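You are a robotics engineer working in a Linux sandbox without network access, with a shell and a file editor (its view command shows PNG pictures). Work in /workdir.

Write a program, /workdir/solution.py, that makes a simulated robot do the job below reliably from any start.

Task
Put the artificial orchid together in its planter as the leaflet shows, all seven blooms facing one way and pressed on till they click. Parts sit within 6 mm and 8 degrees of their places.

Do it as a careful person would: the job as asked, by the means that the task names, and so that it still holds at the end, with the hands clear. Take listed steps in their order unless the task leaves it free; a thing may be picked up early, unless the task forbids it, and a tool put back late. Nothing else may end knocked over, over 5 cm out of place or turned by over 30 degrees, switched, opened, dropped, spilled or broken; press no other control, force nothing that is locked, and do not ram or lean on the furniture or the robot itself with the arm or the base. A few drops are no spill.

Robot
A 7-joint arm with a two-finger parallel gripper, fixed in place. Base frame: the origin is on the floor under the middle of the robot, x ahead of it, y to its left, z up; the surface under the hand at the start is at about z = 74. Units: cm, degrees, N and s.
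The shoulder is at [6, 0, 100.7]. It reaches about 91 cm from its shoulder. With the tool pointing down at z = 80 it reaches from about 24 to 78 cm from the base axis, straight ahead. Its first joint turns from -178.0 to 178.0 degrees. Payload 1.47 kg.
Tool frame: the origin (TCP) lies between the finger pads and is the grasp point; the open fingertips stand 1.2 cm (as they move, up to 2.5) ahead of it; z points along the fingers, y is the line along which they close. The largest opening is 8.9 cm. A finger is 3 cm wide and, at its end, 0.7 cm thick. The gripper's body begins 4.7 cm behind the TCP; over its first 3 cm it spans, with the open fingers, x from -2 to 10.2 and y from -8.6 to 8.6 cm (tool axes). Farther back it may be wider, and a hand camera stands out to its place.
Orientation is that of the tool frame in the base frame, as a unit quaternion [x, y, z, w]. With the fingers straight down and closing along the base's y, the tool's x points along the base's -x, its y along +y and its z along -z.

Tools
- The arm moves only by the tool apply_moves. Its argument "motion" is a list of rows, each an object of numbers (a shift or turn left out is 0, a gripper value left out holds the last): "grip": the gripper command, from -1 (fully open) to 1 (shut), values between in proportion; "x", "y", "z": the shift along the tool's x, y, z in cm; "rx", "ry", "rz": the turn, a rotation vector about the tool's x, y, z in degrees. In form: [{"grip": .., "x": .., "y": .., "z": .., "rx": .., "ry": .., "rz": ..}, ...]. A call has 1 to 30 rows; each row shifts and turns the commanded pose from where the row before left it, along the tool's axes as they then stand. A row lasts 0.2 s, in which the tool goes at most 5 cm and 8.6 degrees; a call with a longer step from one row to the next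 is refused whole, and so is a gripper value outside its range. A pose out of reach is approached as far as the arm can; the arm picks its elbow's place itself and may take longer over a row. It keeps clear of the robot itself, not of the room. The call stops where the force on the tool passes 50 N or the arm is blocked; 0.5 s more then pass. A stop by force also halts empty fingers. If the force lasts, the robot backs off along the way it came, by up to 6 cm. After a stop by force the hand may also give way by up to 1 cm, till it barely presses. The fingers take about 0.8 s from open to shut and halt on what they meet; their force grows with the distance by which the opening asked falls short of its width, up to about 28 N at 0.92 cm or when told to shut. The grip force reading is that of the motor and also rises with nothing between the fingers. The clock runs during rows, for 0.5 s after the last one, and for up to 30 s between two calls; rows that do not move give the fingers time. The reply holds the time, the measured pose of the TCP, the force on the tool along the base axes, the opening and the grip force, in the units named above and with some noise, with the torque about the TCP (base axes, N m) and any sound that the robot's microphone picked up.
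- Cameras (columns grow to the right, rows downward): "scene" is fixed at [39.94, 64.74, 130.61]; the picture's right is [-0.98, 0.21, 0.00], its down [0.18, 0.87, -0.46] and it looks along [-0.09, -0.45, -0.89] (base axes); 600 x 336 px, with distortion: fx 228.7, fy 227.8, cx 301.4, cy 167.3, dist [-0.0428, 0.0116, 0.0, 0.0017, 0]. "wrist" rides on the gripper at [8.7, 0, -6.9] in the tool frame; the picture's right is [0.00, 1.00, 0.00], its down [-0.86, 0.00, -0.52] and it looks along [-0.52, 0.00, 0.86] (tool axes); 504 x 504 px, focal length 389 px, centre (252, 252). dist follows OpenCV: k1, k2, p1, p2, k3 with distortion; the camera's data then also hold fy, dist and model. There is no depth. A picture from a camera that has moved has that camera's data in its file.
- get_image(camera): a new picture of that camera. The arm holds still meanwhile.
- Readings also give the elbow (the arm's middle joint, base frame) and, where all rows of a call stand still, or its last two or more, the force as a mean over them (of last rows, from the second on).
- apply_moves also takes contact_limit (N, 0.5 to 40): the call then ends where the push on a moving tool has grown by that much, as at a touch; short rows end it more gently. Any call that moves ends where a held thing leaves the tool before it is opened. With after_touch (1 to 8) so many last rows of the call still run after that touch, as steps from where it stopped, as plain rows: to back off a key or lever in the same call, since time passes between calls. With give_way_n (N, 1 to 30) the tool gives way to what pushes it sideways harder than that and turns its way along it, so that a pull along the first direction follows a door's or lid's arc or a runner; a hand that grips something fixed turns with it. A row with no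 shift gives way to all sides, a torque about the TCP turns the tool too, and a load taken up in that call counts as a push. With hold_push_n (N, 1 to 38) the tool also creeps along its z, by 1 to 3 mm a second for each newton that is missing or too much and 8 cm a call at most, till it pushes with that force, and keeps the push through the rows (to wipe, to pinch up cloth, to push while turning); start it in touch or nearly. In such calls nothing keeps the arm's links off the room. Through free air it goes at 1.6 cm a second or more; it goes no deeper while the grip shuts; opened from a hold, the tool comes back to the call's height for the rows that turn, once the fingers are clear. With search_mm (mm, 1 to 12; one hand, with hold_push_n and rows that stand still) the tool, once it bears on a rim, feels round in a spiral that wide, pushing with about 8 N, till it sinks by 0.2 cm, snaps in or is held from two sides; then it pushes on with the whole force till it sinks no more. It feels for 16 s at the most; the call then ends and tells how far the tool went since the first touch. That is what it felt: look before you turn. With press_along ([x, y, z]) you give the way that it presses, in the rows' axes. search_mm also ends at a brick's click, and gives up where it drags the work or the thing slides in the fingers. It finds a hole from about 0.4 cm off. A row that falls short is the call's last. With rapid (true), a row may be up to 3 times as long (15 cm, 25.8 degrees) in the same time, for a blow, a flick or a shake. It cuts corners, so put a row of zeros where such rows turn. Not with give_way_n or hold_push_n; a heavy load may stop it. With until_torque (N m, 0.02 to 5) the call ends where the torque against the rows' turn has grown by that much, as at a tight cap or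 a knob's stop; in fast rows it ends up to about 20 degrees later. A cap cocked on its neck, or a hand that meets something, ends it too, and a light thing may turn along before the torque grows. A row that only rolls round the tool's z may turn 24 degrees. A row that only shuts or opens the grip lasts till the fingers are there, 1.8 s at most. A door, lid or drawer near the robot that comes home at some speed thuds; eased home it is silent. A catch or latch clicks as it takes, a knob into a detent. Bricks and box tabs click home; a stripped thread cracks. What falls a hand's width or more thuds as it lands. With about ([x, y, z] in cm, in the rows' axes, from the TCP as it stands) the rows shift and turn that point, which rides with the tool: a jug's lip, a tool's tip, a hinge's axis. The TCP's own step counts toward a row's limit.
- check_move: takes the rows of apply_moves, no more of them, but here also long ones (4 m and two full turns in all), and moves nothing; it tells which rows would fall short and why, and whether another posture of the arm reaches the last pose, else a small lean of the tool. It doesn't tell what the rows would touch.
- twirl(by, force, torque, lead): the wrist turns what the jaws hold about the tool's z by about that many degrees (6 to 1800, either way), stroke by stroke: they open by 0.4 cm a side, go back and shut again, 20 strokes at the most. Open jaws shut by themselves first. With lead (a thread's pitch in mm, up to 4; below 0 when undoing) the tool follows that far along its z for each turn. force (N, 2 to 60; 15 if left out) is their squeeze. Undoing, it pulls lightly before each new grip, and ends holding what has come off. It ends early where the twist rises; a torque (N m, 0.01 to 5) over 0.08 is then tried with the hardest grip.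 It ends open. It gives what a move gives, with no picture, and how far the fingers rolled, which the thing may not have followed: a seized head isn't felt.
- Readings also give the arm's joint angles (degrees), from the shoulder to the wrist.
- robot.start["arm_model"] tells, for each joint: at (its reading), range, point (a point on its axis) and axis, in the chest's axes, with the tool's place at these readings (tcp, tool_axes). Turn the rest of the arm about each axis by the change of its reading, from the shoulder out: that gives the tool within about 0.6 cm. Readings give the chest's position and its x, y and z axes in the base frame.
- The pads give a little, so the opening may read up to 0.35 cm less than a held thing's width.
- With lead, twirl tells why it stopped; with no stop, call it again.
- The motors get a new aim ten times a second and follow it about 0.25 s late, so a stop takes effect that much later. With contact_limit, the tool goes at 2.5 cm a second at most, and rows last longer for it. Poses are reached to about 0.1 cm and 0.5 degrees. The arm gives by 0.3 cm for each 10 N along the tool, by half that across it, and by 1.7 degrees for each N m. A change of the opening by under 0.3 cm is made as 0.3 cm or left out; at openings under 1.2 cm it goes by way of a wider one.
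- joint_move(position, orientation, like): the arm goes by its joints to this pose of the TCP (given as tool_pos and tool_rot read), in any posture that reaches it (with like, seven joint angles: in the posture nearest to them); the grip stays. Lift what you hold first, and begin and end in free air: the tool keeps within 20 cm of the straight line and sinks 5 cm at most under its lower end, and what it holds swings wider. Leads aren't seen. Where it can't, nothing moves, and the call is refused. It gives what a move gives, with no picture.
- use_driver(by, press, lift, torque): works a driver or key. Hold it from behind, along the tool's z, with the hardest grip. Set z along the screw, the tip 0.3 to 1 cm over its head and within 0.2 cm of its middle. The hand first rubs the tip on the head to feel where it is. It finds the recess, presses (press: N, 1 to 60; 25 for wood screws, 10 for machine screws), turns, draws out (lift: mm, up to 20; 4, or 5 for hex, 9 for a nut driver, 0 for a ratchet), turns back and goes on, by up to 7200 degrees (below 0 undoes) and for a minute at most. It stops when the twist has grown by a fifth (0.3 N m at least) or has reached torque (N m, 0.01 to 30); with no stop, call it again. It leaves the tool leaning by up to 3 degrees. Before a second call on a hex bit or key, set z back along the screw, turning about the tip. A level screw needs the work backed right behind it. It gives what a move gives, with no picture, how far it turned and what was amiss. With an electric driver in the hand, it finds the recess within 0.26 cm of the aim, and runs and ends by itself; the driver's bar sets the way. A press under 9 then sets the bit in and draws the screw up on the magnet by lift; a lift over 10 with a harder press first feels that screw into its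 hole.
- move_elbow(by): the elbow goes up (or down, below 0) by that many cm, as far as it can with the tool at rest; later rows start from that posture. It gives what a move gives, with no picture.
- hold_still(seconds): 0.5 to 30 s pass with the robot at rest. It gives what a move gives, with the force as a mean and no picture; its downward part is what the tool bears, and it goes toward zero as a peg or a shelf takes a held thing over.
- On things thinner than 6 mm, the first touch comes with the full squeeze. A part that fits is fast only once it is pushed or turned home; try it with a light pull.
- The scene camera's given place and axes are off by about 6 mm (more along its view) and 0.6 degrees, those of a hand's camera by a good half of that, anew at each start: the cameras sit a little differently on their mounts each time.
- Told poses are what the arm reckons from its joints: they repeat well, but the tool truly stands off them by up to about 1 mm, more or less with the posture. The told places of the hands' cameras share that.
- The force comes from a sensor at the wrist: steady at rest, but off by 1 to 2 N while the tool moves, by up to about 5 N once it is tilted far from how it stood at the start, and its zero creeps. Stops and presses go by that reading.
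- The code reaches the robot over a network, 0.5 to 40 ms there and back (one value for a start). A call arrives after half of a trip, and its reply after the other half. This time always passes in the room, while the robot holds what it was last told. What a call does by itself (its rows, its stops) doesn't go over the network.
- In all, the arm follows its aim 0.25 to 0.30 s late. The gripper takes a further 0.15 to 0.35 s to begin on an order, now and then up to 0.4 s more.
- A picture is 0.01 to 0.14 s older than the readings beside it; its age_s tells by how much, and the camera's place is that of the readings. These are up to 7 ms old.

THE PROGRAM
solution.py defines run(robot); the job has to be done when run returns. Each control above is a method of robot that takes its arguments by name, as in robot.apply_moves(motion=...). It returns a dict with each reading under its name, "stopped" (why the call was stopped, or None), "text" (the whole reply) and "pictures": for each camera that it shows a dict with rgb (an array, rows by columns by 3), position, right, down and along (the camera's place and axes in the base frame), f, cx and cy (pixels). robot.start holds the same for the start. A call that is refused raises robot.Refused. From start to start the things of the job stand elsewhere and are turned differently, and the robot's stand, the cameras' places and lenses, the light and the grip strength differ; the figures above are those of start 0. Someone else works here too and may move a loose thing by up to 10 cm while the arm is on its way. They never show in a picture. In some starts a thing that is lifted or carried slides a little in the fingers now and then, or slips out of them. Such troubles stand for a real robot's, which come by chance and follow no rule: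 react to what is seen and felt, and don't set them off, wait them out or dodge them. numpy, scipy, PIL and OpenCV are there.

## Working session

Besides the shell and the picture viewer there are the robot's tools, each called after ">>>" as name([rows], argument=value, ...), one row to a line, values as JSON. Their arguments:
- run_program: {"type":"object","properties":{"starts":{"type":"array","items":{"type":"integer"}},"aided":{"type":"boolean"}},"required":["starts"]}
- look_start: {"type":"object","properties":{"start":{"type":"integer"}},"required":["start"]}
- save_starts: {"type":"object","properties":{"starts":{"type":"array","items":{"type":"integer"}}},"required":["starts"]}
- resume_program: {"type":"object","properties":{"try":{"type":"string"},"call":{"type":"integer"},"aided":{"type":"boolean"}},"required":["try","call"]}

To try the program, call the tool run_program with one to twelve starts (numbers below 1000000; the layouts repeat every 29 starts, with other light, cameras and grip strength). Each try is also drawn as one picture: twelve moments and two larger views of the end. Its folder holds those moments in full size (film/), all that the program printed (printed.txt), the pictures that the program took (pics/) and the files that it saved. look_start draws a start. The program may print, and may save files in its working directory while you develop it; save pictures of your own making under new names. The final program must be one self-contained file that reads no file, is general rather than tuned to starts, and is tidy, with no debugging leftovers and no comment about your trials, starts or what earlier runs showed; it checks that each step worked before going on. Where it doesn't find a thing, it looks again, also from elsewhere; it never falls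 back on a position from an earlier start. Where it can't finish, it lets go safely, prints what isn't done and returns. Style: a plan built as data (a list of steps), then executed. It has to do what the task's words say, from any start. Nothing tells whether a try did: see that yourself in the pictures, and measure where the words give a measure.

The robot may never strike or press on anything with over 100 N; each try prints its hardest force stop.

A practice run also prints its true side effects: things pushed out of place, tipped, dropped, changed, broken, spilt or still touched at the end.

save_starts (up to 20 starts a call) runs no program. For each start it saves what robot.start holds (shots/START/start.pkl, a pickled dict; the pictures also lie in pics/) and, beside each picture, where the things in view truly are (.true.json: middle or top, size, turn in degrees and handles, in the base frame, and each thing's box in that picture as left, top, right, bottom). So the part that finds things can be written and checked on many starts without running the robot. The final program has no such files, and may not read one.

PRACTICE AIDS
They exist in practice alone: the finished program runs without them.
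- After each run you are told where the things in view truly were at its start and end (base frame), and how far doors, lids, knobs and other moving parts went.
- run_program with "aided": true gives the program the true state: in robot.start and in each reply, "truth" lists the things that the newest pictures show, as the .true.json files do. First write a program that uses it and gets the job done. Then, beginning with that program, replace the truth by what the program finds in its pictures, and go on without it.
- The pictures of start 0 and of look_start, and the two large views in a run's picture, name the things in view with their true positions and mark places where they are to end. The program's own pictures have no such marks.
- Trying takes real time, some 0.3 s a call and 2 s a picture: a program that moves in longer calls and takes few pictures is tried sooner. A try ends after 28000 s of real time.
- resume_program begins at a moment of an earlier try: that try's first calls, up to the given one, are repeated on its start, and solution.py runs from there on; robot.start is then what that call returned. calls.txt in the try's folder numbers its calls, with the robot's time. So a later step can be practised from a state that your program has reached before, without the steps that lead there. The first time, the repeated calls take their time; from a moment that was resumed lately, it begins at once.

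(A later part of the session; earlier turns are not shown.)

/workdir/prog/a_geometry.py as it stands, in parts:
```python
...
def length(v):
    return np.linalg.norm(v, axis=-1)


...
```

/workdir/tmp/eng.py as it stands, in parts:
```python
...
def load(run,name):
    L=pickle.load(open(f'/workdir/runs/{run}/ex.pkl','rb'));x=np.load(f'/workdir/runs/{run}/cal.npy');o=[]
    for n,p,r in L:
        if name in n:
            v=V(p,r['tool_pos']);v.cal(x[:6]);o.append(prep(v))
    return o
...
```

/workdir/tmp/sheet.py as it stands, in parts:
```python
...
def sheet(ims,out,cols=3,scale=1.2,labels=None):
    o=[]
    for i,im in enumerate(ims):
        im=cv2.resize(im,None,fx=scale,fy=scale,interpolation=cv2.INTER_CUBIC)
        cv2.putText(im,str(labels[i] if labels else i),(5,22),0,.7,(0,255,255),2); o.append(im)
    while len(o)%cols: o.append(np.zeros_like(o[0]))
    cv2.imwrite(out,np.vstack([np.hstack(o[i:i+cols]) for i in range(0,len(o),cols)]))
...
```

>>> run_program(starts=[43,44,45,46,47,48,49,50,51,52,53,54], aided=true)

```text
start 43: the program ran to its end; ended at 27 s after 29 calls; force stops 0; side effects: none; picture: runs/020_start43/film.png
truly, at the start (base frame, cm): stone planter middle [43.9, 50.9, 77.5], turned -45.0 degrees; moss block middle [36.1, 36.8, 76.0], turned 180.0 degrees; long leaf middle [39.6, 68.6, 75.3], turned 137.0 degrees; long leaf middle [20.6, 66.1, 78.7], turned 128.0 degrees; short leaf middle [53.6, 57.6, 75.2], turned 81.0 degrees; short leaf middle [22.3, 44.7, 75.2], turned 146.0 degrees; short flower spike middle [64.4, 32.5, 82.7], turned -45.0 degrees; tall flower spike middle [68.1, 36.6, 86.7], turned -45.0 degrees; orchid bloom middle [49.0, 27.9, 78.5], turned -30.0 degrees; orchid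 bloom middle [54.9, 24.5, 78.5], turned -30.0 degrees; orchid bloom middle [60.8, 21.0, 78.5], turned -30.0 degrees; orchid bloom middle [66.6, 17.6, 78.5], turned -30.0 degrees; orchid bloom middle [48.5, 20.3, 78.5], turned -30.0 degrees; orchid bloom middle [54.4, 16.9, 78.5], turned -30.0 degrees; orchid bloom middle [60.3, 13.4, 78.5], turned -30.0 degrees
truly, at the end (base frame, cm): stone planter middle [43.9, 50.9, 77.5], turned -45.0 degrees; moss block middle [36.1, 36.8, 76.0], turned 180.0 degrees; long leaf middle [39.6, 68.6, 75.3], turned 137.0 degrees; long leaf middle [20.6, 66.1, 78.7], turned 128.0 degrees; short leaf middle [53.6, 57.6, 75.2], turned 81.0 degrees; short leaf middle [22.3, 44.7, 75.2], turned 146.0 degrees; short flower spike middle [64.4, 32.5, 82.7], turned -45.0 degrees; tall flower spike middle [68.1, 36.6, 86.7], turned -45.0 degrees; orchid bloom middle [49.0, 27.9, 78.5], turned -30.0 degrees; orchid bloom middle [54.9, 24.5, 78.5], turned -30.0 degrees; orchid bloom middle [60.8, 21.0, 78.5], turned -30.0 degrees; orchid bloom middle [66.6, 17.6, 78.5], turned -30.0 degrees; orchid bloom middle [48.5, 20.3, 78.5], turned -30.0 degrees; orchid bloom middle [54.4, 16.9, 78.5], turned -30.0 degrees; orchid bloom middle [60.3, 13.4, 78.5], turned -30.0 degrees; leaf block middle [20.2, 60.6, 75.5], turned -52.0 degrees
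21.670454025268555 27.1
21.671727180480957 27.1

start 44: the program ran to its end; ended at 49 s after 48 calls; force stops 0; side effects: none; picture: runs/020_start44/film.png
truly, at the start (base frame, cm): stone planter middle [57.9, 4.4, 77.5], turned 9.0 degrees; moss block middle [33.3, -5.2, 76.0], turned 97.0 degrees; long leaf middle [56.4, 37.8, 75.3], turned -141.0 degrees; long leaf middle [56.9, 22.8, 78.7], turned 82.0 degrees; short leaf middle [32.2, 23.6, 75.2], turned 9.0 degrees; short leaf middle [47.7, 41.1, 78.2], turned 103.0 degrees; short flower spike middle [58.0, -21.7, 82.7], turned -78.0 degrees; tall flower spike middle [63.4, -20.2, 86.7], turned -78.0 degrees; orchid bloom middle [47.7, -22.2, 78.5], turned -91.0 degrees; orchid bloom middle [47.7, -29.0, 78.5], turned -91.0 degrees; orchid bloom middle [47.6, -35.8, 78.5], turned -91.0 degrees; orchid bloom middle [47.5, -42.6, 78.5], turned -91.0 degrees; orchid bloom middle [40.9, -25.5, 78.5], turned -91.0 degrees; orchid bloom middle [40.8, -32.3, 78.5], turned -91.0 degrees; orchid bloom middle [40.7, -39.1, 78.5], turned -91.0 degrees; leaf block middle [52.7, 19.3, 75.5], turned -98.0 degrees
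truly, at the end (base frame, cm): stone planter middle [57.9, 4.4, 77.5], turned 9.0 degrees; moss block middle [33.3, -5.2, 76.0], turned 97.0 degrees; long leaf middle [56.4, 37.8, 75.3], turned -141.0 degrees; long leaf middle [56.9, 22.8, 78.7], turned 82.0 degrees; short leaf middle [32.2, 23.6, 75.2], turned 9.0 degrees; short flower spike middle [58.0, -21.7, 82.7], turned -78.0 degrees; tall flower spike middle [63.4, -20.2, 86.7], turned -78.0 degrees; orchid bloom middle [47.7, -22.2, 78.5], turned -91.0 degrees; orchid bloom middle [47.7, -29.0, 78.5], turned -91.0 degrees; orchid bloom middle [47.6, -35.8, 78.5], turned -91.0 degrees; orchid bloom middle [47.5, -42.6, 78.5], turned -91.0 degrees; orchid bloom middle [40.9, -25.5, 78.5], turned -91.0 degrees; orchid bloom middle [40.8, -32.3, 78.5], turned -91.0 degrees; orchid bloom middle [40.7, -39.1, 78.5], turned -91.0 degrees; bloom peg block middle [44.1, -32.3, 75.9], turned -91.0 degrees; spike block middle [60.3, -19.2, 75.5], turned -78.0 degrees
22.496552228927612 28.1
{'name': 'leaflet', 'centre': [82.7, 1.1, 87.3], 'size': [42.0, 19.3, 26.5], 'yaw': -92.0, 'tilt': 0, 'foot_top_z': [74.0, 100.5]}
38.65390872955322 49.2

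start 45: the program ran to its end; ended at 61 s after 59 calls; force stops 0; side effects: none; picture: runs/020_start45/film.png
truly, at the start (base frame, cm): stone planter middle [48.1, -2.6, 77.5], turned -85.0 degrees; moss block middle [32.8, 0.0, 76.0], turned -94.0 degrees; long leaf middle [48.1, 10.5, 75.3], turned 171.0 degrees; long leaf middle [70.9, 23.1, 75.3], turned 164.0 degrees; short leaf middle [49.3, 37.2, 75.2], turned -144.0 degrees; short leaf middle [29.5, 11.9, 75.2], turned -94.0 degrees; short flower spike middle [52.8, -34.1, 82.7], turned -84.0 degrees; tall flower spike middle [58.3, -33.2, 86.7], turned -84.0 degrees; orchid bloom middle [38.9, -21.3, 78.5], turned -89.0 degrees; orchid bloom middle [39.0, -28.1, 78.5], turned -89.0 degrees; orchid bloom middle [39.2, -34.9, 78.5], turned -89.0 degrees; orchid bloom middle [39.3, -41.7, 78.5], turned -89.0 degrees; orchid bloom middle [32.2, -24.8, 78.5], turned -89.0 degrees; orchid bloom middle [32.3, -31.6, 78.5], turned -89.0 degrees; orchid bloom middle [32.5, -38.4, 78.5], turned -89.0 degrees; bloom peg block middle [35.6, -31.5, 75.9], turned -89.0 degrees
truly, at the end (base frame, cm): stone planter middle [48.1, -2.6, 77.5], turned -85.0 degrees; moss block middle [32.8, 0.0, 76.0], turned -94.0 degrees; long leaf middle [48.1, 10.5, 75.3], turned 171.0 degrees; long leaf middle [70.9, 23.1, 75.3], turned 164.0 degrees; short leaf middle [49.3, 37.2, 75.2], turned -144.0 degrees; short leaf middle [29.5, 11.9, 75.2], turned -94.0 degrees; tall flower spike middle [58.3, -33.2, 86.7], turned -84.0 degrees; leaf block middle [43.5, 24.5, 75.5], turned -90.0 degrees; bloom peg block middle [35.6, -31.5, 75.9], turned -89.0 degrees; spike block middle [55.4, -31.9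, 75.5], turned -84.0 degrees
19.96923589706421 31.5
{'name': 'leaflet', 'centre': [79.2, -4.3, 87.3], 'size': [42.0, 19.3, 26.5], 'yaw': -94.0, 'tilt': 0, 'foot_top_z': [74.0, 100.5]}
35.777594804763794 60.9

start 46: the program ran to its end; ended at 49 s after 48 calls; force stops 0; side effects: none; picture: runs/020_start46/film.png
truly, at the start (base frame, cm): stone planter middle [57.2, 2.1, 77.5], turned 14.0 degrees; moss block middle [38.5, 3.8, 76.0], turned 96.0 degrees; long leaf middle [62.4, 10.2, 75.3], turned -176.0 degrees; long leaf middle [57.0, 44.2, 75.3], turned 49.0 degrees; short leaf middle [30.9, 43.3, 75.2], turned 123.0 degrees; short leaf middle [48.2, 12.5, 75.2], turned 137.0 degrees; short flower spike middle [58.6, -27.1, 82.7], turned -83.0 degrees; tall flower spike middle [64.1, -26.2, 86.7], turned -83.0 degrees; orchid bloom middle [44.4, -14.8, 78.5], turned -94.0 degrees; orchid bloom middle [43.9, -21.6, 78.5], turned -94.0 degrees; orchid bloom middle [43.5, -28.4, 78.5], turned -94.0 degrees; orchid bloom middle [43.0, -35.2, 78.5], turned -94.0 degrees; orchid bloom middle [37.4, -17.7, 78.5], turned -94.0 degrees; orchid bloom middle [36.9, -24.5, 78.5], turned -94.0 degrees; orchid bloom middle [36.5, -31.3, 78.5], turned -94.0 degrees; leaf block middle [48.5, 29.5, 75.5], turned -90.0 degrees
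truly, at the end (base frame, cm): stone planter middle [57.2, 2.1, 77.5], turned 14.0 degrees; moss block middle [38.5, 3.8, 76.0], turned 96.0 degrees; long leaf middle [62.4, 10.2, 75.3], turned -176.0 degrees; long leaf middle [57.0, 44.2, 75.3], turned 49.0 degrees; short leaf middle [30.9, 43.3, 75.2], turned 123.0 degrees; short leaf middle [48.2, 12.5, 75.2], turned 137.0 degrees; short flower spike middle [58.6, -27.1, 82.7], turned -83.0 degrees; tall flower spike middle [64.1, -26.2, 86.7], turned -83.0 degrees; orchid bloom middle [44.4, -14.8, 78.5], turned -94.0 degrees; orchid bloom middle [43.9, -21.6, 78.5], turned -94.0 degrees; orchid bloom middle [43.5, -28.4, 78.5], turned -94.0 degrees; orchid bloom middle [43.0, -35.2, 78.5], turned -94.0 degrees; orchid bloom middle [37.4, -17.7, 78.5], turned -94.0 degrees; orchid bloom middle [36.9, -24.5, 78.5], turned -94.0 degrees; orchid bloom middle [36.5, -31.3, 78.5], turned -94.0 degrees; bloom peg block middle [40.2, -24.8, 75.9], turned -94.0 degrees
22.157099723815918 30.3
{'name': 'leaflet', 'centre': [84.4, 7.9, 87.3], 'size': [42.0, 19.3, 26.5], 'yaw': -84.0, 'tilt': 0, 'foot_top_z': [74.0, 100.5]}
34.80954694747925 49.4

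start 47: the program ran to its end; ended at 50 s after 48 calls; force stops 0; side effects: none; picture: runs/020_start47/film.png
truly, at the start (base frame, cm): stone planter middle [43.2, 33.8, 77.5], turned -38.0 degrees; moss block middle [34.8, 21.6, 76.0], turned 159.0 degrees; long leaf middle [38.0, 76.8, 75.3], turned -82.0 degrees; long leaf middle [13.3, 59.7, 75.3], turned -89.0 degrees; short leaf middle [40.4, 52.4, 75.2], turned 138.0 degrees; short leaf middle [20.5, 39.0, 75.2], turned -152.0 degrees; short flower spike middle [70.8, 14.3, 82.7], turned -56.0 degrees; tall flower spike middle [75.3, 17.7, 86.7], turned -56.0 degrees; orchid bloom middle [53.9, 18.5, 78.5], turned -41.0 degrees; orchid bloom middle [59.1, 14.1, 78.5], turned -41.0 degrees; orchid bloom middle [64.2, 9.6, 78.5], turned -41.0 degrees; orchid bloom middle [69.4, 5.2, 78.5], turned -41.0 degrees; orchid bloom middle [52.1, 11.1, 78.5], turned -41.0 degrees; orchid bloom middle [57.2, 6.7, 78.5], turned -41.0 degrees; orchid bloom middle [62.4, 2.3, 78.5], turned -41.0 degrees; bloom peg block middle [59.4, 9.2, 75.9], turned -41.0 degrees
truly, at the end (base frame, cm): stone planter middle [43.2, 33.8, 77.5], turned -38.0 degrees; moss block middle [34.8, 21.6, 76.0], turned 159.0 degrees; long leaf middle [38.0, 76.8, 75.3], turned -82.0 degrees; long leaf middle [13.3, 59.7, 75.3], turned -89.0 degrees; short leaf middle [40.4, 52.4, 75.2], turned 138.0 degrees; short leaf middle [20.5, 39.0, 75.2], turned -152.0 degrees; short flower spike middle [70.8, 14.3, 82.7], turned -56.0 degrees; tall flower spike middle [75.3, 17.7, 86.7], turned -56.0 degrees; orchid bloom middle [53.9, 18.5, 78.5], turned -41.0 degrees; orchid bloom middle [59.1, 14.1, 78.5],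 turned -41.0 degrees; orchid bloom middle [64.2, 9.6, 78.5], turned -41.0 degrees; orchid bloom middle [69.4, 5.2, 78.5], turned -41.0 degrees; orchid bloom middle [52.1, 11.1, 78.5], turned -41.0 degrees; orchid bloom middle [57.2, 6.7, 78.5], turned -41.0 degrees; orchid bloom middle [62.4, 2.3, 78.5], turned -41.0 degrees; bloom peg block middle [59.4, 9.2, 75.9], turned -41.0 degrees
23.08463740348816 29.6
{'name': 'leaflet', 'centre': [66.1, 58.2, 87.3], 'size': [42.0, 19.3, 26.5], 'yaw': -50.0, 'tilt': 0, 'foot_top_z': [74.0, 100.5]}
37.552748680114746 50.1

start 48: the program ran to its end; ended at 50 s after 47 calls; force stops 0; side effects: none; picture: runs/020_start48/film.png
truly, at the start (base frame, cm): stone planter middle [46.9, 28.8, 77.5], turned -43.0 degrees; moss block middle [38.8, 20.3, 76.0], turned -36.0 degrees; long leaf middle [19.9, 51.9, 78.7], turned 158.0 degrees; short leaf middle [19.0, 44.3, 78.8], turned 158.0 degrees; short leaf middle [48.6, 42.7, 75.2], turned -167.0 degrees; short flower spike middle [77.7, 13.8, 82.7], turned -45.0 degrees; tall flower spike middle [81.4, 17.9, 86.7], turned -45.0 degrees; orchid bloom middle [62.3, 17.7, 78.5], turned -64.0 degrees; orchid bloom middle [65.3, 11.6, 78.5], turned -64.0 degrees; orchid bloom middle [68.3, 5.5, 78.5], turned -64.0 degrees; orchid bloom middle [71.3, -0.6, 78.5], turned -64.0 degrees; orchid bloom middle [57.7, 11.6, 78.5], turned -64.0 degrees; orchid bloom middle [60.7, 5.5, 78.5], turned -64.0 degrees; orchid bloom middle [63.7, -0.6, 78.5], turned -64.0 degrees; bloom peg block middle [63.7, 7.0, 75.9], turned -64.0 degrees
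truly, at the end (base frame, cm): stone planter middle [46.9, 28.8, 77.5], turned -43.0 degrees; moss block middle [38.8, 20.3, 76.0], turned -36.0 degrees; long leaf middle [19.9, 51.9, 78.7], turned 158.0 degrees; short leaf middle [19.0, 44.3, 78.8], turned 158.0 degrees; short leaf middle [48.6, 42.7, 75.2], turned -167.0 degrees; short flower spike middle [77.7, 13.8, 82.7], turned -45.0 degrees; tall flower spike middle [81.4, 17.9, 86.7], turned -45.0 degrees; orchid bloom middle [62.3, 17.7, 78.5], turned -64.0 degrees; orchid bloom middle [65.3, 11.6, 78.5], turned -64.0 degrees; orchid bloom middle [68.3, 5.5, 78.5], turned -64.0 degrees; orchid bloom middle [71.3, -0.6, 78.5], turned -64.0 degrees; orchid bloom middle [57.7, 11.6, 78.5], turned -64.0 degrees; orchid bloom middle [60.7, 5.5, 78.5], turned -64.0 degrees; orchid bloom middle [63.7, -0.6, 78.5], turned -64.0 degrees; bloom peg block middle [63.7, 7.0, 75.9], turned -64.0 degrees; leaf block middle [22.3, 46.9, 75.5], turned -22.0 degrees
22.522796154022217 30.4
{'name': 'leaflet', 'centre': [70.3, 49.8, 87.3], 'size': [42.0, 19.3, 26.5], 'yaw': -41.0, 'tilt': 0, 'foot_top_z': [74.0, 100.5]}
36.184136152267456 49.6

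start 49: the program ran to its end; ended at 50 s after 50 calls; force stops 0; side effects: none; picture: runs/020_start49/film.png
truly, at the start (base frame, cm): stone planter middle [59.6, 41.4, 77.5], turned -120.0 degrees; moss block middle [46.0, 26.4, 76.0], turned 94.0 degrees; long leaf middle [44.2, 78.2, 75.3], turned -29.0 degrees; long leaf middle [42.5, 57.2, 78.7], turned 140.0 degrees; short leaf middle [36.0, 53.3, 75.2], turned -100.0 degrees; short leaf middle [26.1, 41.0, 75.2], turned 56.0 degrees; short flower spike middle [81.1, 19.8, 82.7], turned -61.0 degrees; tall flower spike middle [85.9, 22.7, 86.7], turned -61.0 degrees; orchid bloom middle [63.2, 20.7, 78.5], turned -51.0 degrees; orchid bloom middle [67.5, 15.5, 78.5], turned -51.0 degrees; orchid bloom middle [71.8, 10.2, 78.5], turned -51.0 degrees; orchid bloom middle [76.1, 5.0, 78.5], turned -51.0 degrees; orchid bloom middle [60.1, 13.8, 78.5], turned -51.0 degrees; orchid bloom middle [64.4, 8.6, 78.5], turned -51.0 degrees; orchid bloom middle [68.7, 3.3, 78.5], turned -51.0 degrees
truly, at the end (base frame, cm): stone planter middle [59.6, 41.4, 77.5], turned -120.0 degrees; moss block middle [46.0, 26.4, 76.0], turned 94.0 degrees; long leaf middle [44.2, 78.2, 75.3], turned -29.0 degrees; long leaf middle [42.5, 57.2, 78.7], turned 140.0 degrees; short leaf middle [36.0, 53.3, 75.2], turned -100.0 degrees; short leaf middle [26.1, 41.0, 75.2], turned 56.0 degrees; short flower spike middle [81.1, 19.8, 82.7], turned -61.0 degrees; tall flower spike middle [85.9, 22.7, 86.7], turned -61.0 degrees; orchid bloom middle [63.2, 20.7, 78.5], turned -51.0 degrees; orchid bloom middle [67.5, 15.5, 78.5], turned -51.0 degrees; orchid bloom middle [71.8, 10.2, 78.5], turned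 -51.0 degrees; orchid bloom middle [76.1, 5.0, 78.5], turned -51.0 degrees; orchid bloom middle [60.1, 13.8, 78.5], turned -51.0 degrees; orchid bloom middle [64.4, 8.6, 78.5], turned -51.0 degrees; orchid bloom middle [68.7, 3.3, 78.5], turned -51.0 degrees; bloom peg block middle [66.9, 10.6, 75.9], turned -51.0 degrees
22.859294176101685 29.8
{'name': 'leaflet', 'centre': [74.1, 63.4, 87.3], 'size': [42.0, 19.3, 26.5], 'yaw': -40.0, 'tilt': 0, 'foot_top_z': [74.0, 100.5]}
35.17724013328552 50.2

start 50: the program ran to its end; ended at 28 s after 30 calls; force stops 0; side effects: none; picture: runs/020_start50/film.png
truly, at the start (base frame, cm): stone planter middle [43.1, 38.7, 77.5], turned -44.0 degrees; moss block middle [33.1, 26.8, 76.0], turned -83.0 degrees; long leaf middle [38.0, 65.6, 75.3], turned -23.0 degrees; long leaf middle [48.7, 52.8, 75.3], turned -13.0 degrees; short leaf middle [7.1, 60.6, 75.2], turned 53.0 degrees; short leaf middle [22.9, 53.9, 76.8], turned -84.0 degrees; short flower spike middle [66.0, 22.4, 82.7], turned -53.0 degrees; tall flower spike middle [70.3, 26.0, 86.7], turned -53.0 degrees; orchid bloom middle [46.5, 16.2, 78.5], turned -25.0 degrees; orchid bloom middle [52.7, 13.2, 78.5], turned -25.0 degrees; orchid bloom middle [58.8, 10.3, 78.5], turned -25.0 degrees; orchid bloom middle [65.0, 7.4, 78.5], turned -25.0 degrees; orchid bloom middle [46.7, 8.6, 78.5], turned -25.0 degrees; orchid bloom middle [52.8, 5.6, 78.5], turned -25.0 degrees; orchid bloom middle [59.0, 2.7, 78.5], turned -25.0 degrees; bloom peg block middle [54.3, 8.6, 75.9], turned -25.0 degrees
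truly, at the end (base frame, cm): stone planter middle [43.1, 38.7, 77.5], turned -44.0 degrees; moss block middle [33.1, 26.8, 76.0], turned -83.0 degrees; long leaf middle [38.0, 65.6, 75.3], turned -23.0 degrees; long leaf middle [48.7, 52.8, 75.3], turned -13.0 degrees; short leaf middle [7.1, 60.6, 75.2], turned 53.0 degrees; short leaf middle [22.9, 53.9, 76.8], turned -84.0 degrees; short flower spike middle [66.0, 22.4, 82.7], turned -53.0 degrees; tall flower spike middle [70.3, 26.0, 86.7], turned -53.0 degrees; orchid bloom middle [46.5, 16.2, 78.5], turned -25.0 degrees; orchid bloom middle [52.7, 13.2, 78.5], turned -25.0 degrees; orchid bloom middle [58.8, 10.3, 78.5], turned -25.0 degrees; orchid bloom middle [65.0, 7.4, 78.5], turned -25.0 degrees; orchid bloom middle [46.7, 8.6, 78.5], turned -25.0 degrees; orchid bloom middle [52.8, 5.6, 78.5], turned -25.0 degrees; orchid bloom middle [59.0, 2.7, 78.5], turned -25.0 degrees; leaf block middle [24.0, 51.6, 75.5], turned -45.0 degrees
18.028589725494385 27.9
18.031435251235962 27.9

start 51: the program ran to its end; ended at 47 s after 46 calls; force stops 0; side effects: none; picture: runs/020_start51/film.png
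truly, at the start (base frame, cm): stone planter middle [47.7, 36.6, 77.5], turned -140.0 degrees; moss block middle [49.0, 22.3, 76.0], turned -132.0 degrees; long leaf middle [37.0, 70.6, 75.3], turned -85.0 degrees; long leaf middle [43.5, 48.4, 75.3], turned -147.0 degrees; short leaf middle [35.2, 24.8, 75.2], turned -68.0 degrees; short leaf middle [16.2, 51.1, 75.2], turned -91.0 degrees; short flower spike middle [70.7, 15.8, 82.7], turned -41.0 degrees; tall flower spike middle [74.1, 20.2, 86.7], turned -41.0 degrees; orchid bloom middle [58.0, 16.9, 78.5], turned -47.0 degrees; orchid bloom middle [62.6, 11.9, 78.5], turned -47.0 degrees; orchid bloom middle [67.3, 7.0, 78.5], turned -47.0 degrees; orchid bloom middle [72.0, 2.0, 78.5], turned -47.0 degrees; orchid bloom middle [55.4, 9.7, 78.5], turned -47.0 degrees; orchid bloom middle [60.0, 4.8, 78.5], turned -47.0 degrees; orchid bloom middle [64.7, -0.2, 78.5], turned -47.0 degrees; leaf block middle [23.7, 48.9, 75.5], turned -47.0 degrees
truly, at the end (base frame, cm): stone planter middle [47.7, 36.6, 77.5], turned -140.0 degrees; moss block middle [49.0, 22.3, 76.0], turned -132.0 degrees; long leaf middle [37.0, 70.6, 75.3], turned -85.0 degrees; long leaf middle [43.5, 48.4, 75.3], turned -147.0 degrees; short leaf middle [35.2, 24.8, 75.2], turned -68.0 degrees; short leaf middle [16.2, 51.1, 75.2], turned -91.0 degrees; short flower spike middle [70.7, 15.8, 82.7], turned -41.0 degrees; tall flower spike middle [74.1, 20.2, 86.7], turned -41.0 degrees; orchid bloom middle [58.0, 16.9, 78.5], turned -47.0 degrees; orchid bloom middle [62.6, 11.9, 78.5], turned -47.0 degrees; orchid bloom middle [67.3, 7.0, 78.5], turned -47.0 degrees; orchid bloom middle [72.0, 2.0, 78.5], turned -47.0 degrees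; orchid bloom middle [55.4, 9.7, 78.5], turned -47.0 degrees; orchid bloom middle [60.0, 4.8, 78.5], turned -47.0 degrees; bloom peg block middle [62.4, 7.0, 75.9], turned -47.0 degrees; spike block middle [71.1, 19.2, 75.5], turned -41.0 degrees
18.26105785369873 27.7
{'name': 'leaflet', 'centre': [71.6, 51.2, 87.3], 'size': [42.0, 19.3, 26.5], 'yaw': -47.0, 'tilt': 0, 'foot_top_z': [74.0, 100.5]}
29.424529314041138 46.7

start 52: the program ran to its end; ended at 29 s after 30 calls; force stops 0; side effects: none; picture: runs/020_start52/film.png
truly, at the start (base frame, cm): stone planter middle [44.0, 39.4, 77.5], turned -134.0 degrees; moss block middle [23.6, 32.8, 76.0], turned -11.0 degrees; long leaf middle [22.3, 75.0, 75.3], turned -156.0 degrees; long leaf middle [37.1, 53.3, 75.3], turned -155.0 degrees; short leaf middle [4.6, 44.6, 75.2], turned 31.0 degrees; short leaf middle [20.0, 51.9, 75.2], turned -150.0 degrees; short flower spike middle [67.1, 23.4, 82.7], turned -36.0 degrees; tall flower spike middle [70.2, 28.1, 86.7], turned -36.0 degrees; orchid bloom middle [45.3, 27.9, 78.5], turned -41.0 degrees; orchid bloom middle [50.5, 23.5, 78.5], turned -41.0 degrees; orchid bloom middle [55.6, 19.0, 78.5], turned -41.0 degrees; orchid bloom middle [60.7, 14.5, 78.5], turned -41.0 degrees; orchid bloom middle [43.4, 20.5, 78.5], turned -41.0 degrees; orchid bloom middle [48.6, 16.1, 78.5], turned -41.0 degrees; orchid bloom middle [53.7, 11.6, 78.5], turned -41.0 degrees; bloom peg block middle [50.7, 18.6, 75.9], turned -41.0 degrees
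truly, at the end (base frame, cm): stone planter middle [44.0, 39.4, 77.5], turned -134.0 degrees; moss block middle [23.6, 32.8, 76.0], turned -11.0 degrees; long leaf middle [22.3, 75.0, 75.3], turned -156.0 degrees; long leaf middle [37.1, 53.3, 75.3], turned -155.0 degrees; short leaf middle [4.6, 44.6, 75.2], turned 31.0 degrees; short leaf middle [20.0, 51.9, 75.2], turned -150.0 degrees; short flower spike middle [67.1, 23.4, 82.7], turned -36.0 degrees; tall flower spike middle [70.2, 28.1, 86.7], turned -36.0 degrees; orchid bloom middle [45.3, 27.9, 78.5], turned -41.0 degrees; orchid bloom middle [50.5, 23.5, 78.5], turned -41.0 degrees; orchid bloom middle [55.6, 19.0, 78.5], turned -41.0 degrees; orchid bloom middle [60.7, 14.5, 78.5], turned -41.0 degrees; orchid bloom middle [43.4, 20.5, 78.5], turned -41.0 degrees; orchid bloom middle [48.6, 16.1, 78.5], turned -41.0 degrees; orchid bloom middle [53.7, 11.6, 78.5], turned -41.0 degrees; leaf block middle [19.3, 62.7, 75.5], turned -46.0 degrees
18.191929817199707 29.2
18.1948459148407 29.2

start 53: the program ran to its end; ended at 49 s after 47 calls; force stops 0; side effects: none; picture: runs/020_start53/film.png
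truly, at the start (base frame, cm): stone planter middle [55.5, 1.1, 77.5], turned 18.0 degrees; moss block middle [34.3, 2.3, 76.0], turned -60.0 degrees; long leaf middle [63.8, 16.2, 75.3], turned 48.0 degrees; long leaf middle [53.2, 38.8, 75.3], turned -176.0 degrees; short leaf middle [51.1, 21.4, 75.2], turned 9.0 degrees; short leaf middle [40.7, 18.2, 75.2], turned 130.0 degrees; short flower spike middle [55.7, -26.7, 82.7], turned -99.0 degrees; tall flower spike middle [61.2, -27.3, 86.7], turned -99.0 degrees; orchid bloom middle [44.9, -14.4, 78.5], turned -93.0 degrees; orchid bloom middle [44.5, -21.2, 78.5], turned -93.0 degrees; orchid bloom middle [44.1, -28.0, 78.5], turned -93.0 degrees; orchid bloom middle [43.8, -34.7, 78.5], turned -93.0 degrees; orchid bloom middle [37.9, -17.4, 78.5], turned -93.0 degrees; orchid bloom middle [37.5, -24.2, 78.5], turned -93.0 degrees; orchid bloom middle [37.2, -31.0, 78.5], turned -93.0 degrees; leaf block middle [43.3, 33.1, 75.5], turned -91.0 degrees
truly, at the end (base frame, cm): stone planter middle [55.5, 1.1, 77.5], turned 18.0 degrees; moss block middle [34.3, 2.3, 76.0], turned -60.0 degrees; long leaf middle [63.8, 16.2, 75.3], turned 48.0 degrees; long leaf middle [53.2, 38.8, 75.3], turned -176.0 degrees; short leaf middle [51.1, 21.4, 75.2], turned 9.0 degrees; short leaf middle [40.7, 18.2, 75.2], turned 130.0 degrees; short flower spike middle [55.7, -26.7, 82.7], turned -99.0 degrees; tall flower spike middle [61.2, -27.3, 86.7], turned -99.0 degrees; orchid bloom middle [44.9, -14.4, 78.5], turned -93.0 degrees; orchid bloom middle [44.5, -21.2, 78.5], turned -93.0 degrees; orchid bloom middle [44.1, -28.0, 78.5], turned -93.0 degrees; orchid bloom middle [43.8, -34.7, 78.5], turned -93.0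 degrees; orchid bloom middle [37.9, -17.4, 78.5], turned -93.0 degrees; orchid bloom middle [37.5, -24.2, 78.5], turned -93.0 degrees; orchid bloom middle [37.2, -31.0, 78.5], turned -93.0 degrees; bloom peg block middle [40.8, -24.4, 75.9], turned -93.0 degrees
22.105369091033936 29.5
{'name': 'leaflet', 'centre': [84.6, 8.5, 87.3], 'size': [42.0, 19.3, 26.5], 'yaw': -95.0, 'tilt': 0, 'foot_top_z': [74.0, 100.5]}
35.726571559906006 49.0

start 54: the program ran to its end; ended at 65 s after 57 calls; force stops 0; side effects: none; picture: runs/020_start54/film.png
truly, at the start (base frame, cm): stone planter middle [46.6, 3.9, 77.5], turned -93.0 degrees; moss block middle [31.1, 4.0, 76.0], turned -158.0 degrees; long leaf middle [62.1, 10.1, 76.5], turned -95.0 degrees; long leaf middle [47.2, 33.6, 78.7], turned 90.0 degrees; short leaf middle [37.8, 42.0, 75.2], turned -120.0 degrees; short leaf middle [59.8, 30.4, 75.2], turned 117.0 degrees; short flower spike middle [54.4, -26.0, 82.7], turned -92.0 degrees; tall flower spike middle [59.9, -25.9, 86.7], turned -92.0 degrees; orchid bloom middle [34.7, -12.9, 78.5], turned -75.0 degrees; orchid bloom middle [36.5, -19.5, 78.5], turned -75.0 degrees; orchid bloom middle [38.2, -26.0, 78.5], turned -75.0 degrees; orchid bloom middle [40.0, -32.6, 78.5], turned -75.0 degrees; orchid bloom middle [29.0, -18.0, 78.5], turned -75.0 degrees; orchid bloom middle [30.8, -24.5, 78.5], turned -75.0 degrees; orchid bloom middle [32.6, -31.1, 78.5], turned -75.0 degrees; leaflet middle [76.9, -1.2, 87.3], turned -85.0 degrees
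truly, at the end (base frame, cm): stone planter middle [46.6, 3.9, 77.5], turned -93.0 degrees; moss block middle [31.1, 4.0, 76.0], turned -158.0 degrees; long leaf middle [62.1, 10.1, 76.5], turned -95.0 degrees; long leaf middle [47.2, 33.6, 78.7], turned 90.0 degrees; short leaf middle [37.8, 42.0, 75.2], turned -120.0 degrees; short leaf middle [59.8, 30.4, 75.2], turned 117.0 degrees; orchid bloom middle [38.2, -26.0, 78.5], turned -75.0 degrees; orchid bloom middle [40.0, -32.6, 78.5], turned -75.0 degrees; orchid bloom middle [29.0, -18.0, 78.5], turned -75.0 degrees; orchid bloom middle [30.8, -24.5, 78.5], turned -75.0 degrees; orchid bloom middle [32.6, -31.1, 78.5], turned -75.0 degrees; bloom peg block middle [34.0, -23.7, 75.9], turned -75.0 degrees; leaf block middle [43.5, 29.5, 75.5], turned -90.0 degrees; spike block middle [57.2, -24.2, 75.5], turned -92.0 degrees
22.87321162223816 29.4
{'name': 'leaflet', 'centre': [76.9, -1.2, 87.3], 'size': [42.0, 19.3, 26.5], 'yaw': -85.0, 'tilt': 0, 'foot_top_z': [74.0, 100.5]}
48.64278435707092 64.8
```

>>> run_program(starts=[55,56,57], aided=true)

```text
start 55: the program ran to its end; ended at 47 s after 48 calls; force stops 0; side effects: none; picture: runs/021_start55/film.png
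truly, at the start (base frame, cm): stone planter middle [54.3, 3.3, 77.5], turned 67.0 degrees; moss block middle [35.3, 4.5, 76.0], turned 177.0 degrees; long leaf middle [31.3, 23.3, 75.3], turned -156.0 degrees; long leaf middle [60.1, 37.4, 78.7], turned 92.0 degrees; short leaf middle [44.3, 18.8, 75.2], turned 115.0 degrees; short leaf middle [41.9, 37.0, 75.2], turned 91.0 degrees; short flower spike middle [53.7, -25.4, 82.7], turned -89.0 degrees; tall flower spike middle [59.3, -24.9, 86.7], turned -89.0 degrees; orchid bloom middle [44.0, -12.9, 78.5], turned -95.0 degrees; orchid bloom middle [43.4, -19.6, 78.5], turned -95.0 degrees; orchid bloom middle [42.8, -26.4, 78.5], turned -95.0 degrees; orchid bloom middle [42.1, -33.2, 78.5], turned -95.0 degrees; orchid bloom middle [36.9, -15.6, 78.5], turned -95.0 degrees; orchid bloom middle [36.3, -22.4, 78.5], turned -95.0 degrees; orchid bloom middle [35.7, -29.2, 78.5], turned -95.0 degrees; leaf block middle [56.6, 33.2, 75.5], turned -88.0 degrees
truly, at the end (base frame, cm): stone planter middle [54.3, 3.3, 77.5], turned 67.0 degrees; moss block middle [35.3, 4.5, 76.0], turned 177.0 degrees; long leaf middle [31.3, 23.3, 75.3], turned -156.0 degrees; long leaf middle [60.1, 37.4, 78.7], turned 92.0 degrees; short leaf middle [44.3, 18.8, 75.2], turned 115.0 degrees; short leaf middle [41.9, 37.0, 75.2], turned 91.0 degrees; tall flower spike middle [59.3, -24.9, 86.7], turned -89.0 degrees; orchid bloom middle [42.8, -26.4, 78.5], turned -95.0 degrees; orchid bloom middle [42.1, -33.2, 78.5], turned -95.0 degrees; orchid bloom middle [36.9, -15.6, 78.5], turned -95.0 degrees; orchid bloom middle [36.3, -22.4, 78.5], turned -95.0 degrees; orchid bloom middle [35.7, -29.2, 78.5], turned -95.0 degrees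; bloom peg block middle [39.6, -22.7, 75.9], turned -95.0 degrees; spike block middle [56.5, -23.4, 75.5], turned -89.0 degrees; leaf block middle [56.6, 33.2, 75.5], turned -88.0 degrees; leaflet middle [77.3, -3.6, 87.3], turned -87.0 degrees
16.99441623687744 27.9
{'name': 'leaflet', 'centre': [77.3, -3.6, 87.3], 'size': [42.0, 19.3, 26.5], 'yaw': -87.0, 'tilt': 0, 'foot_top_z': [74.0, 100.5]}
29.71057629585266 47.3

start 56: the program ran to its end; ended at 52 s after 47 calls; force stops 0; side effects: none; picture: runs/021_start56/film.png
truly, at the start (base frame, cm): stone planter middle [54.0, 41.3, 77.5], turned 72.0 degrees; moss block middle [44.5, 24.4, 76.0], turned 138.0 degrees; long leaf middle [41.4, 63.0, 75.3], turned -145.0 degrees; long leaf middle [34.7, 42.1, 75.3], turned -126.0 degrees; short leaf middle [11.6, 47.4, 73.9], turned 107.0 degrees; short leaf middle [15.8, 65.7, 75.2], turned 29.0 degrees; short flower spike middle [77.8, 24.2, 82.7], turned -30.0 degrees; tall flower spike middle [80.3, 29.2, 86.7], turned -30.0 degrees; orchid bloom middle [60.6, 29.2, 78.5], turned -46.0 degrees; orchid bloom middle [65.3, 24.3, 78.5], turned -46.0 degrees; orchid bloom middle [70.0, 19.4, 78.5], turned -46.0 degrees; orchid bloom middle [74.8, 14.5, 78.5], turned -46.0 degrees; orchid bloom middle [58.1, 22.0, 78.5], turned -46.0 degrees; orchid bloom middle [62.8, 17.1, 78.5], turned -46.0 degrees; orchid bloom middle [67.5, 12.2, 78.5], turned -46.0 degrees; bloom peg block middle [65.2, 19.4, 75.9], turned -46.0 degrees
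truly, at the end (base frame, cm): stone planter middle [54.0, 41.3, 77.5], turned 72.0 degrees; moss block middle [44.5, 24.4, 76.0], turned 138.0 degrees; long leaf middle [41.4, 63.0, 75.3], turned -145.0 degrees; long leaf middle [34.7, 42.1, 75.3], turned -126.0 degrees; short leaf middle [11.6, 47.4, 73.9], turned 107.0 degrees; short leaf middle [15.8, 65.7, 75.2], turned 29.0 degrees; short flower spike middle [77.8, 24.2, 82.7], turned -30.0 degrees; tall flower spike middle [80.3, 29.2, 86.7], turned -30.0 degrees; orchid bloom middle [60.6, 29.2, 78.5], turned -46.0 degrees; orchid bloom middle [65.3, 24.3, 78.5], turned -46.0 degrees; orchid bloom middle [70.0, 19.4, 78.5], turned -46.0 degrees; orchid bloom middle [74.8, 14.5, 78.5], turned -46.0 degrees; orchid bloom middle [58.1, 22.0, 78.5], turned -46.0 degrees; orchid bloom middle [62.8, 17.1, 78.5], turned -46.0 degrees; orchid bloom middle [67.5, 12.2, 78.5], turned -46.0 degrees; bloom peg block middle [65.2, 19.4, 75.9], turned -46.0 degrees
17.286171436309814 32.6
{'name': 'leaflet', 'centre': [78.8, 58.3, 87.3], 'size': [42.0, 19.3, 26.5], 'yaw': -47.0, 'tilt': 0, 'foot_top_z': [74.0, 100.5]}
29.527324676513672 52.3

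start 57: the program ran to its end; ended at 29 s after 30 calls; force stops 0; side effects: none; picture: runs/021_start57/film.png
truly, at the start (base frame, cm): stone planter middle [38.5, 47.9, 77.5], turned 111.0 degrees; moss block middle [34.8, 31.6, 76.0], turned 142.0 degrees; long leaf middle [36.0, 76.8, 75.3], turned 146.0 degrees; long leaf middle [21.8, 65.0, 78.7], turned 129.0 degrees; short leaf middle [17.3, 58.8, 78.8], turned 129.0 degrees; short leaf middle [17.0, 49.7, 75.2], turned 171.0 degrees; short flower spike middle [65.9, 28.5, 82.7], turned -46.0 degrees; tall flower spike middle [69.7, 32.6, 86.7], turned -46.0 degrees; orchid bloom middle [54.0, 25.1, 78.5], turned -61.0 degrees; orchid bloom middle [57.3, 19.2, 78.5], turned -61.0 degrees; orchid bloom middle [60.6, 13.2, 78.5], turned -61.0 degrees; orchid bloom middle [63.8, 7.2, 78.5], turned -61.0 degrees; orchid bloom middle [49.7, 18.9, 78.5], turned -61.0 degrees; orchid bloom middle [53.0, 12.9, 78.5], turned -61.0 degrees; orchid bloom middle [56.2, 6.9, 78.5], turned -61.0 degrees; spike block middle [66.6, 31.8, 75.5], turned -46.0 degrees
truly, at the end (base frame, cm): stone planter middle [38.5, 47.9, 77.5], turned 111.0 degrees; moss block middle [34.8, 31.6, 76.0], turned 142.0 degrees; long leaf middle [36.0, 76.8, 75.3], turned 146.0 degrees; long leaf middle [21.8, 65.0, 78.7], turned 129.0 degrees; short leaf middle [17.3, 58.8, 78.8], turned 129.0 degrees; short leaf middle [17.0, 49.7, 75.2], turned 171.0 degrees; short flower spike middle [65.9, 28.5, 82.7], turned -46.0 degrees; tall flower spike middle [69.7, 32.6, 86.7], turned -46.0 degrees; orchid bloom middle [54.0, 25.1, 78.5], turned -61.0 degrees; orchid bloom middle [57.3, 19.2, 78.5], turned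 -61.0 degrees; orchid bloom middle [60.6, 13.2, 78.5], turned -61.0 degrees; orchid bloom middle [63.8, 7.2, 78.5], turned -61.0 degrees; orchid bloom middle [49.7, 18.9, 78.5], turned -61.0 degrees; orchid bloom middle [53.0, 12.9, 78.5], turned -61.0 degrees; orchid bloom middle [56.2, 6.9, 78.5], turned -61.0 degrees; leaf block middle [21.5, 59.5, 75.5], turned -51.0 degrees
16.837098121643066 29.4
16.839234352111816 29.4
```

```bash
cd /workdir; cat > tmp/lib.py <<'E'
import glob,json,pickle,sys,time
for _f in sorted(glob.glob('/workdir/prog/*.py')): exec(compile(open(_f).read(),_f,'exec'))
sys.path.insert(0,'/workdir/tmp')
from sheet import sheet
def rundir(s): return sorted(glob.glob(f'/workdir/runs/0[12][0189]_start{s}'))[-1]
def rawlog(s): return pickle.load(open(rundir(s)+'/ex.pkl','rb'))
def truth_of(s): return pickle.load(open(rundir(s)+'/truth.pkl','rb'))
E
cat tmp/sheet.py; cat > tmp/t.py <<'E'
exec(open('/workdir/tmp/lib.py').read())
ims=[];nm=[]
for s in range(29,58):
    L=rawlog(s);P=np.array([t['centre'] for t in truth_of(s) if 'planter' in t['name']])[0]
    k=np.argmin([length((np.array(p['position'])-P)[:2]) for n,p,r in L if n=='survey'])
    ims.append(L[k][1]['rgb'][:,:,::-1].copy());nm.append(str(s))
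sheet(ims[:24],'tmp/a.png',6,.62,nm)
E
python tmp/t.py
```

```text
import cv2,numpy as np,pickle,sys
def sheet(ims,out,cols=3,scale=1.2,labels=None):
    o=[]
    for i,im in enumerate(ims):
        im=cv2.resize(im,None,fx=scale,fy=scale,interpolation=cv2.INTER_CUBIC)
        cv2.putText(im,str(labels[i] if labels else i),(5,22),0,.7,(0,255,255),2); o.append(im)
    while len(o)%cols: o.append(np.zeros_like(o[0]))
    cv2.imwrite(out,np.vstack([np.hstack(o[i:i+cols]) for i in range(0,len(o),cols)]))
def bright(im,g=1.6):
    return np.clip(im.astype(float)*g,0,255).astype(np.uint8)
```

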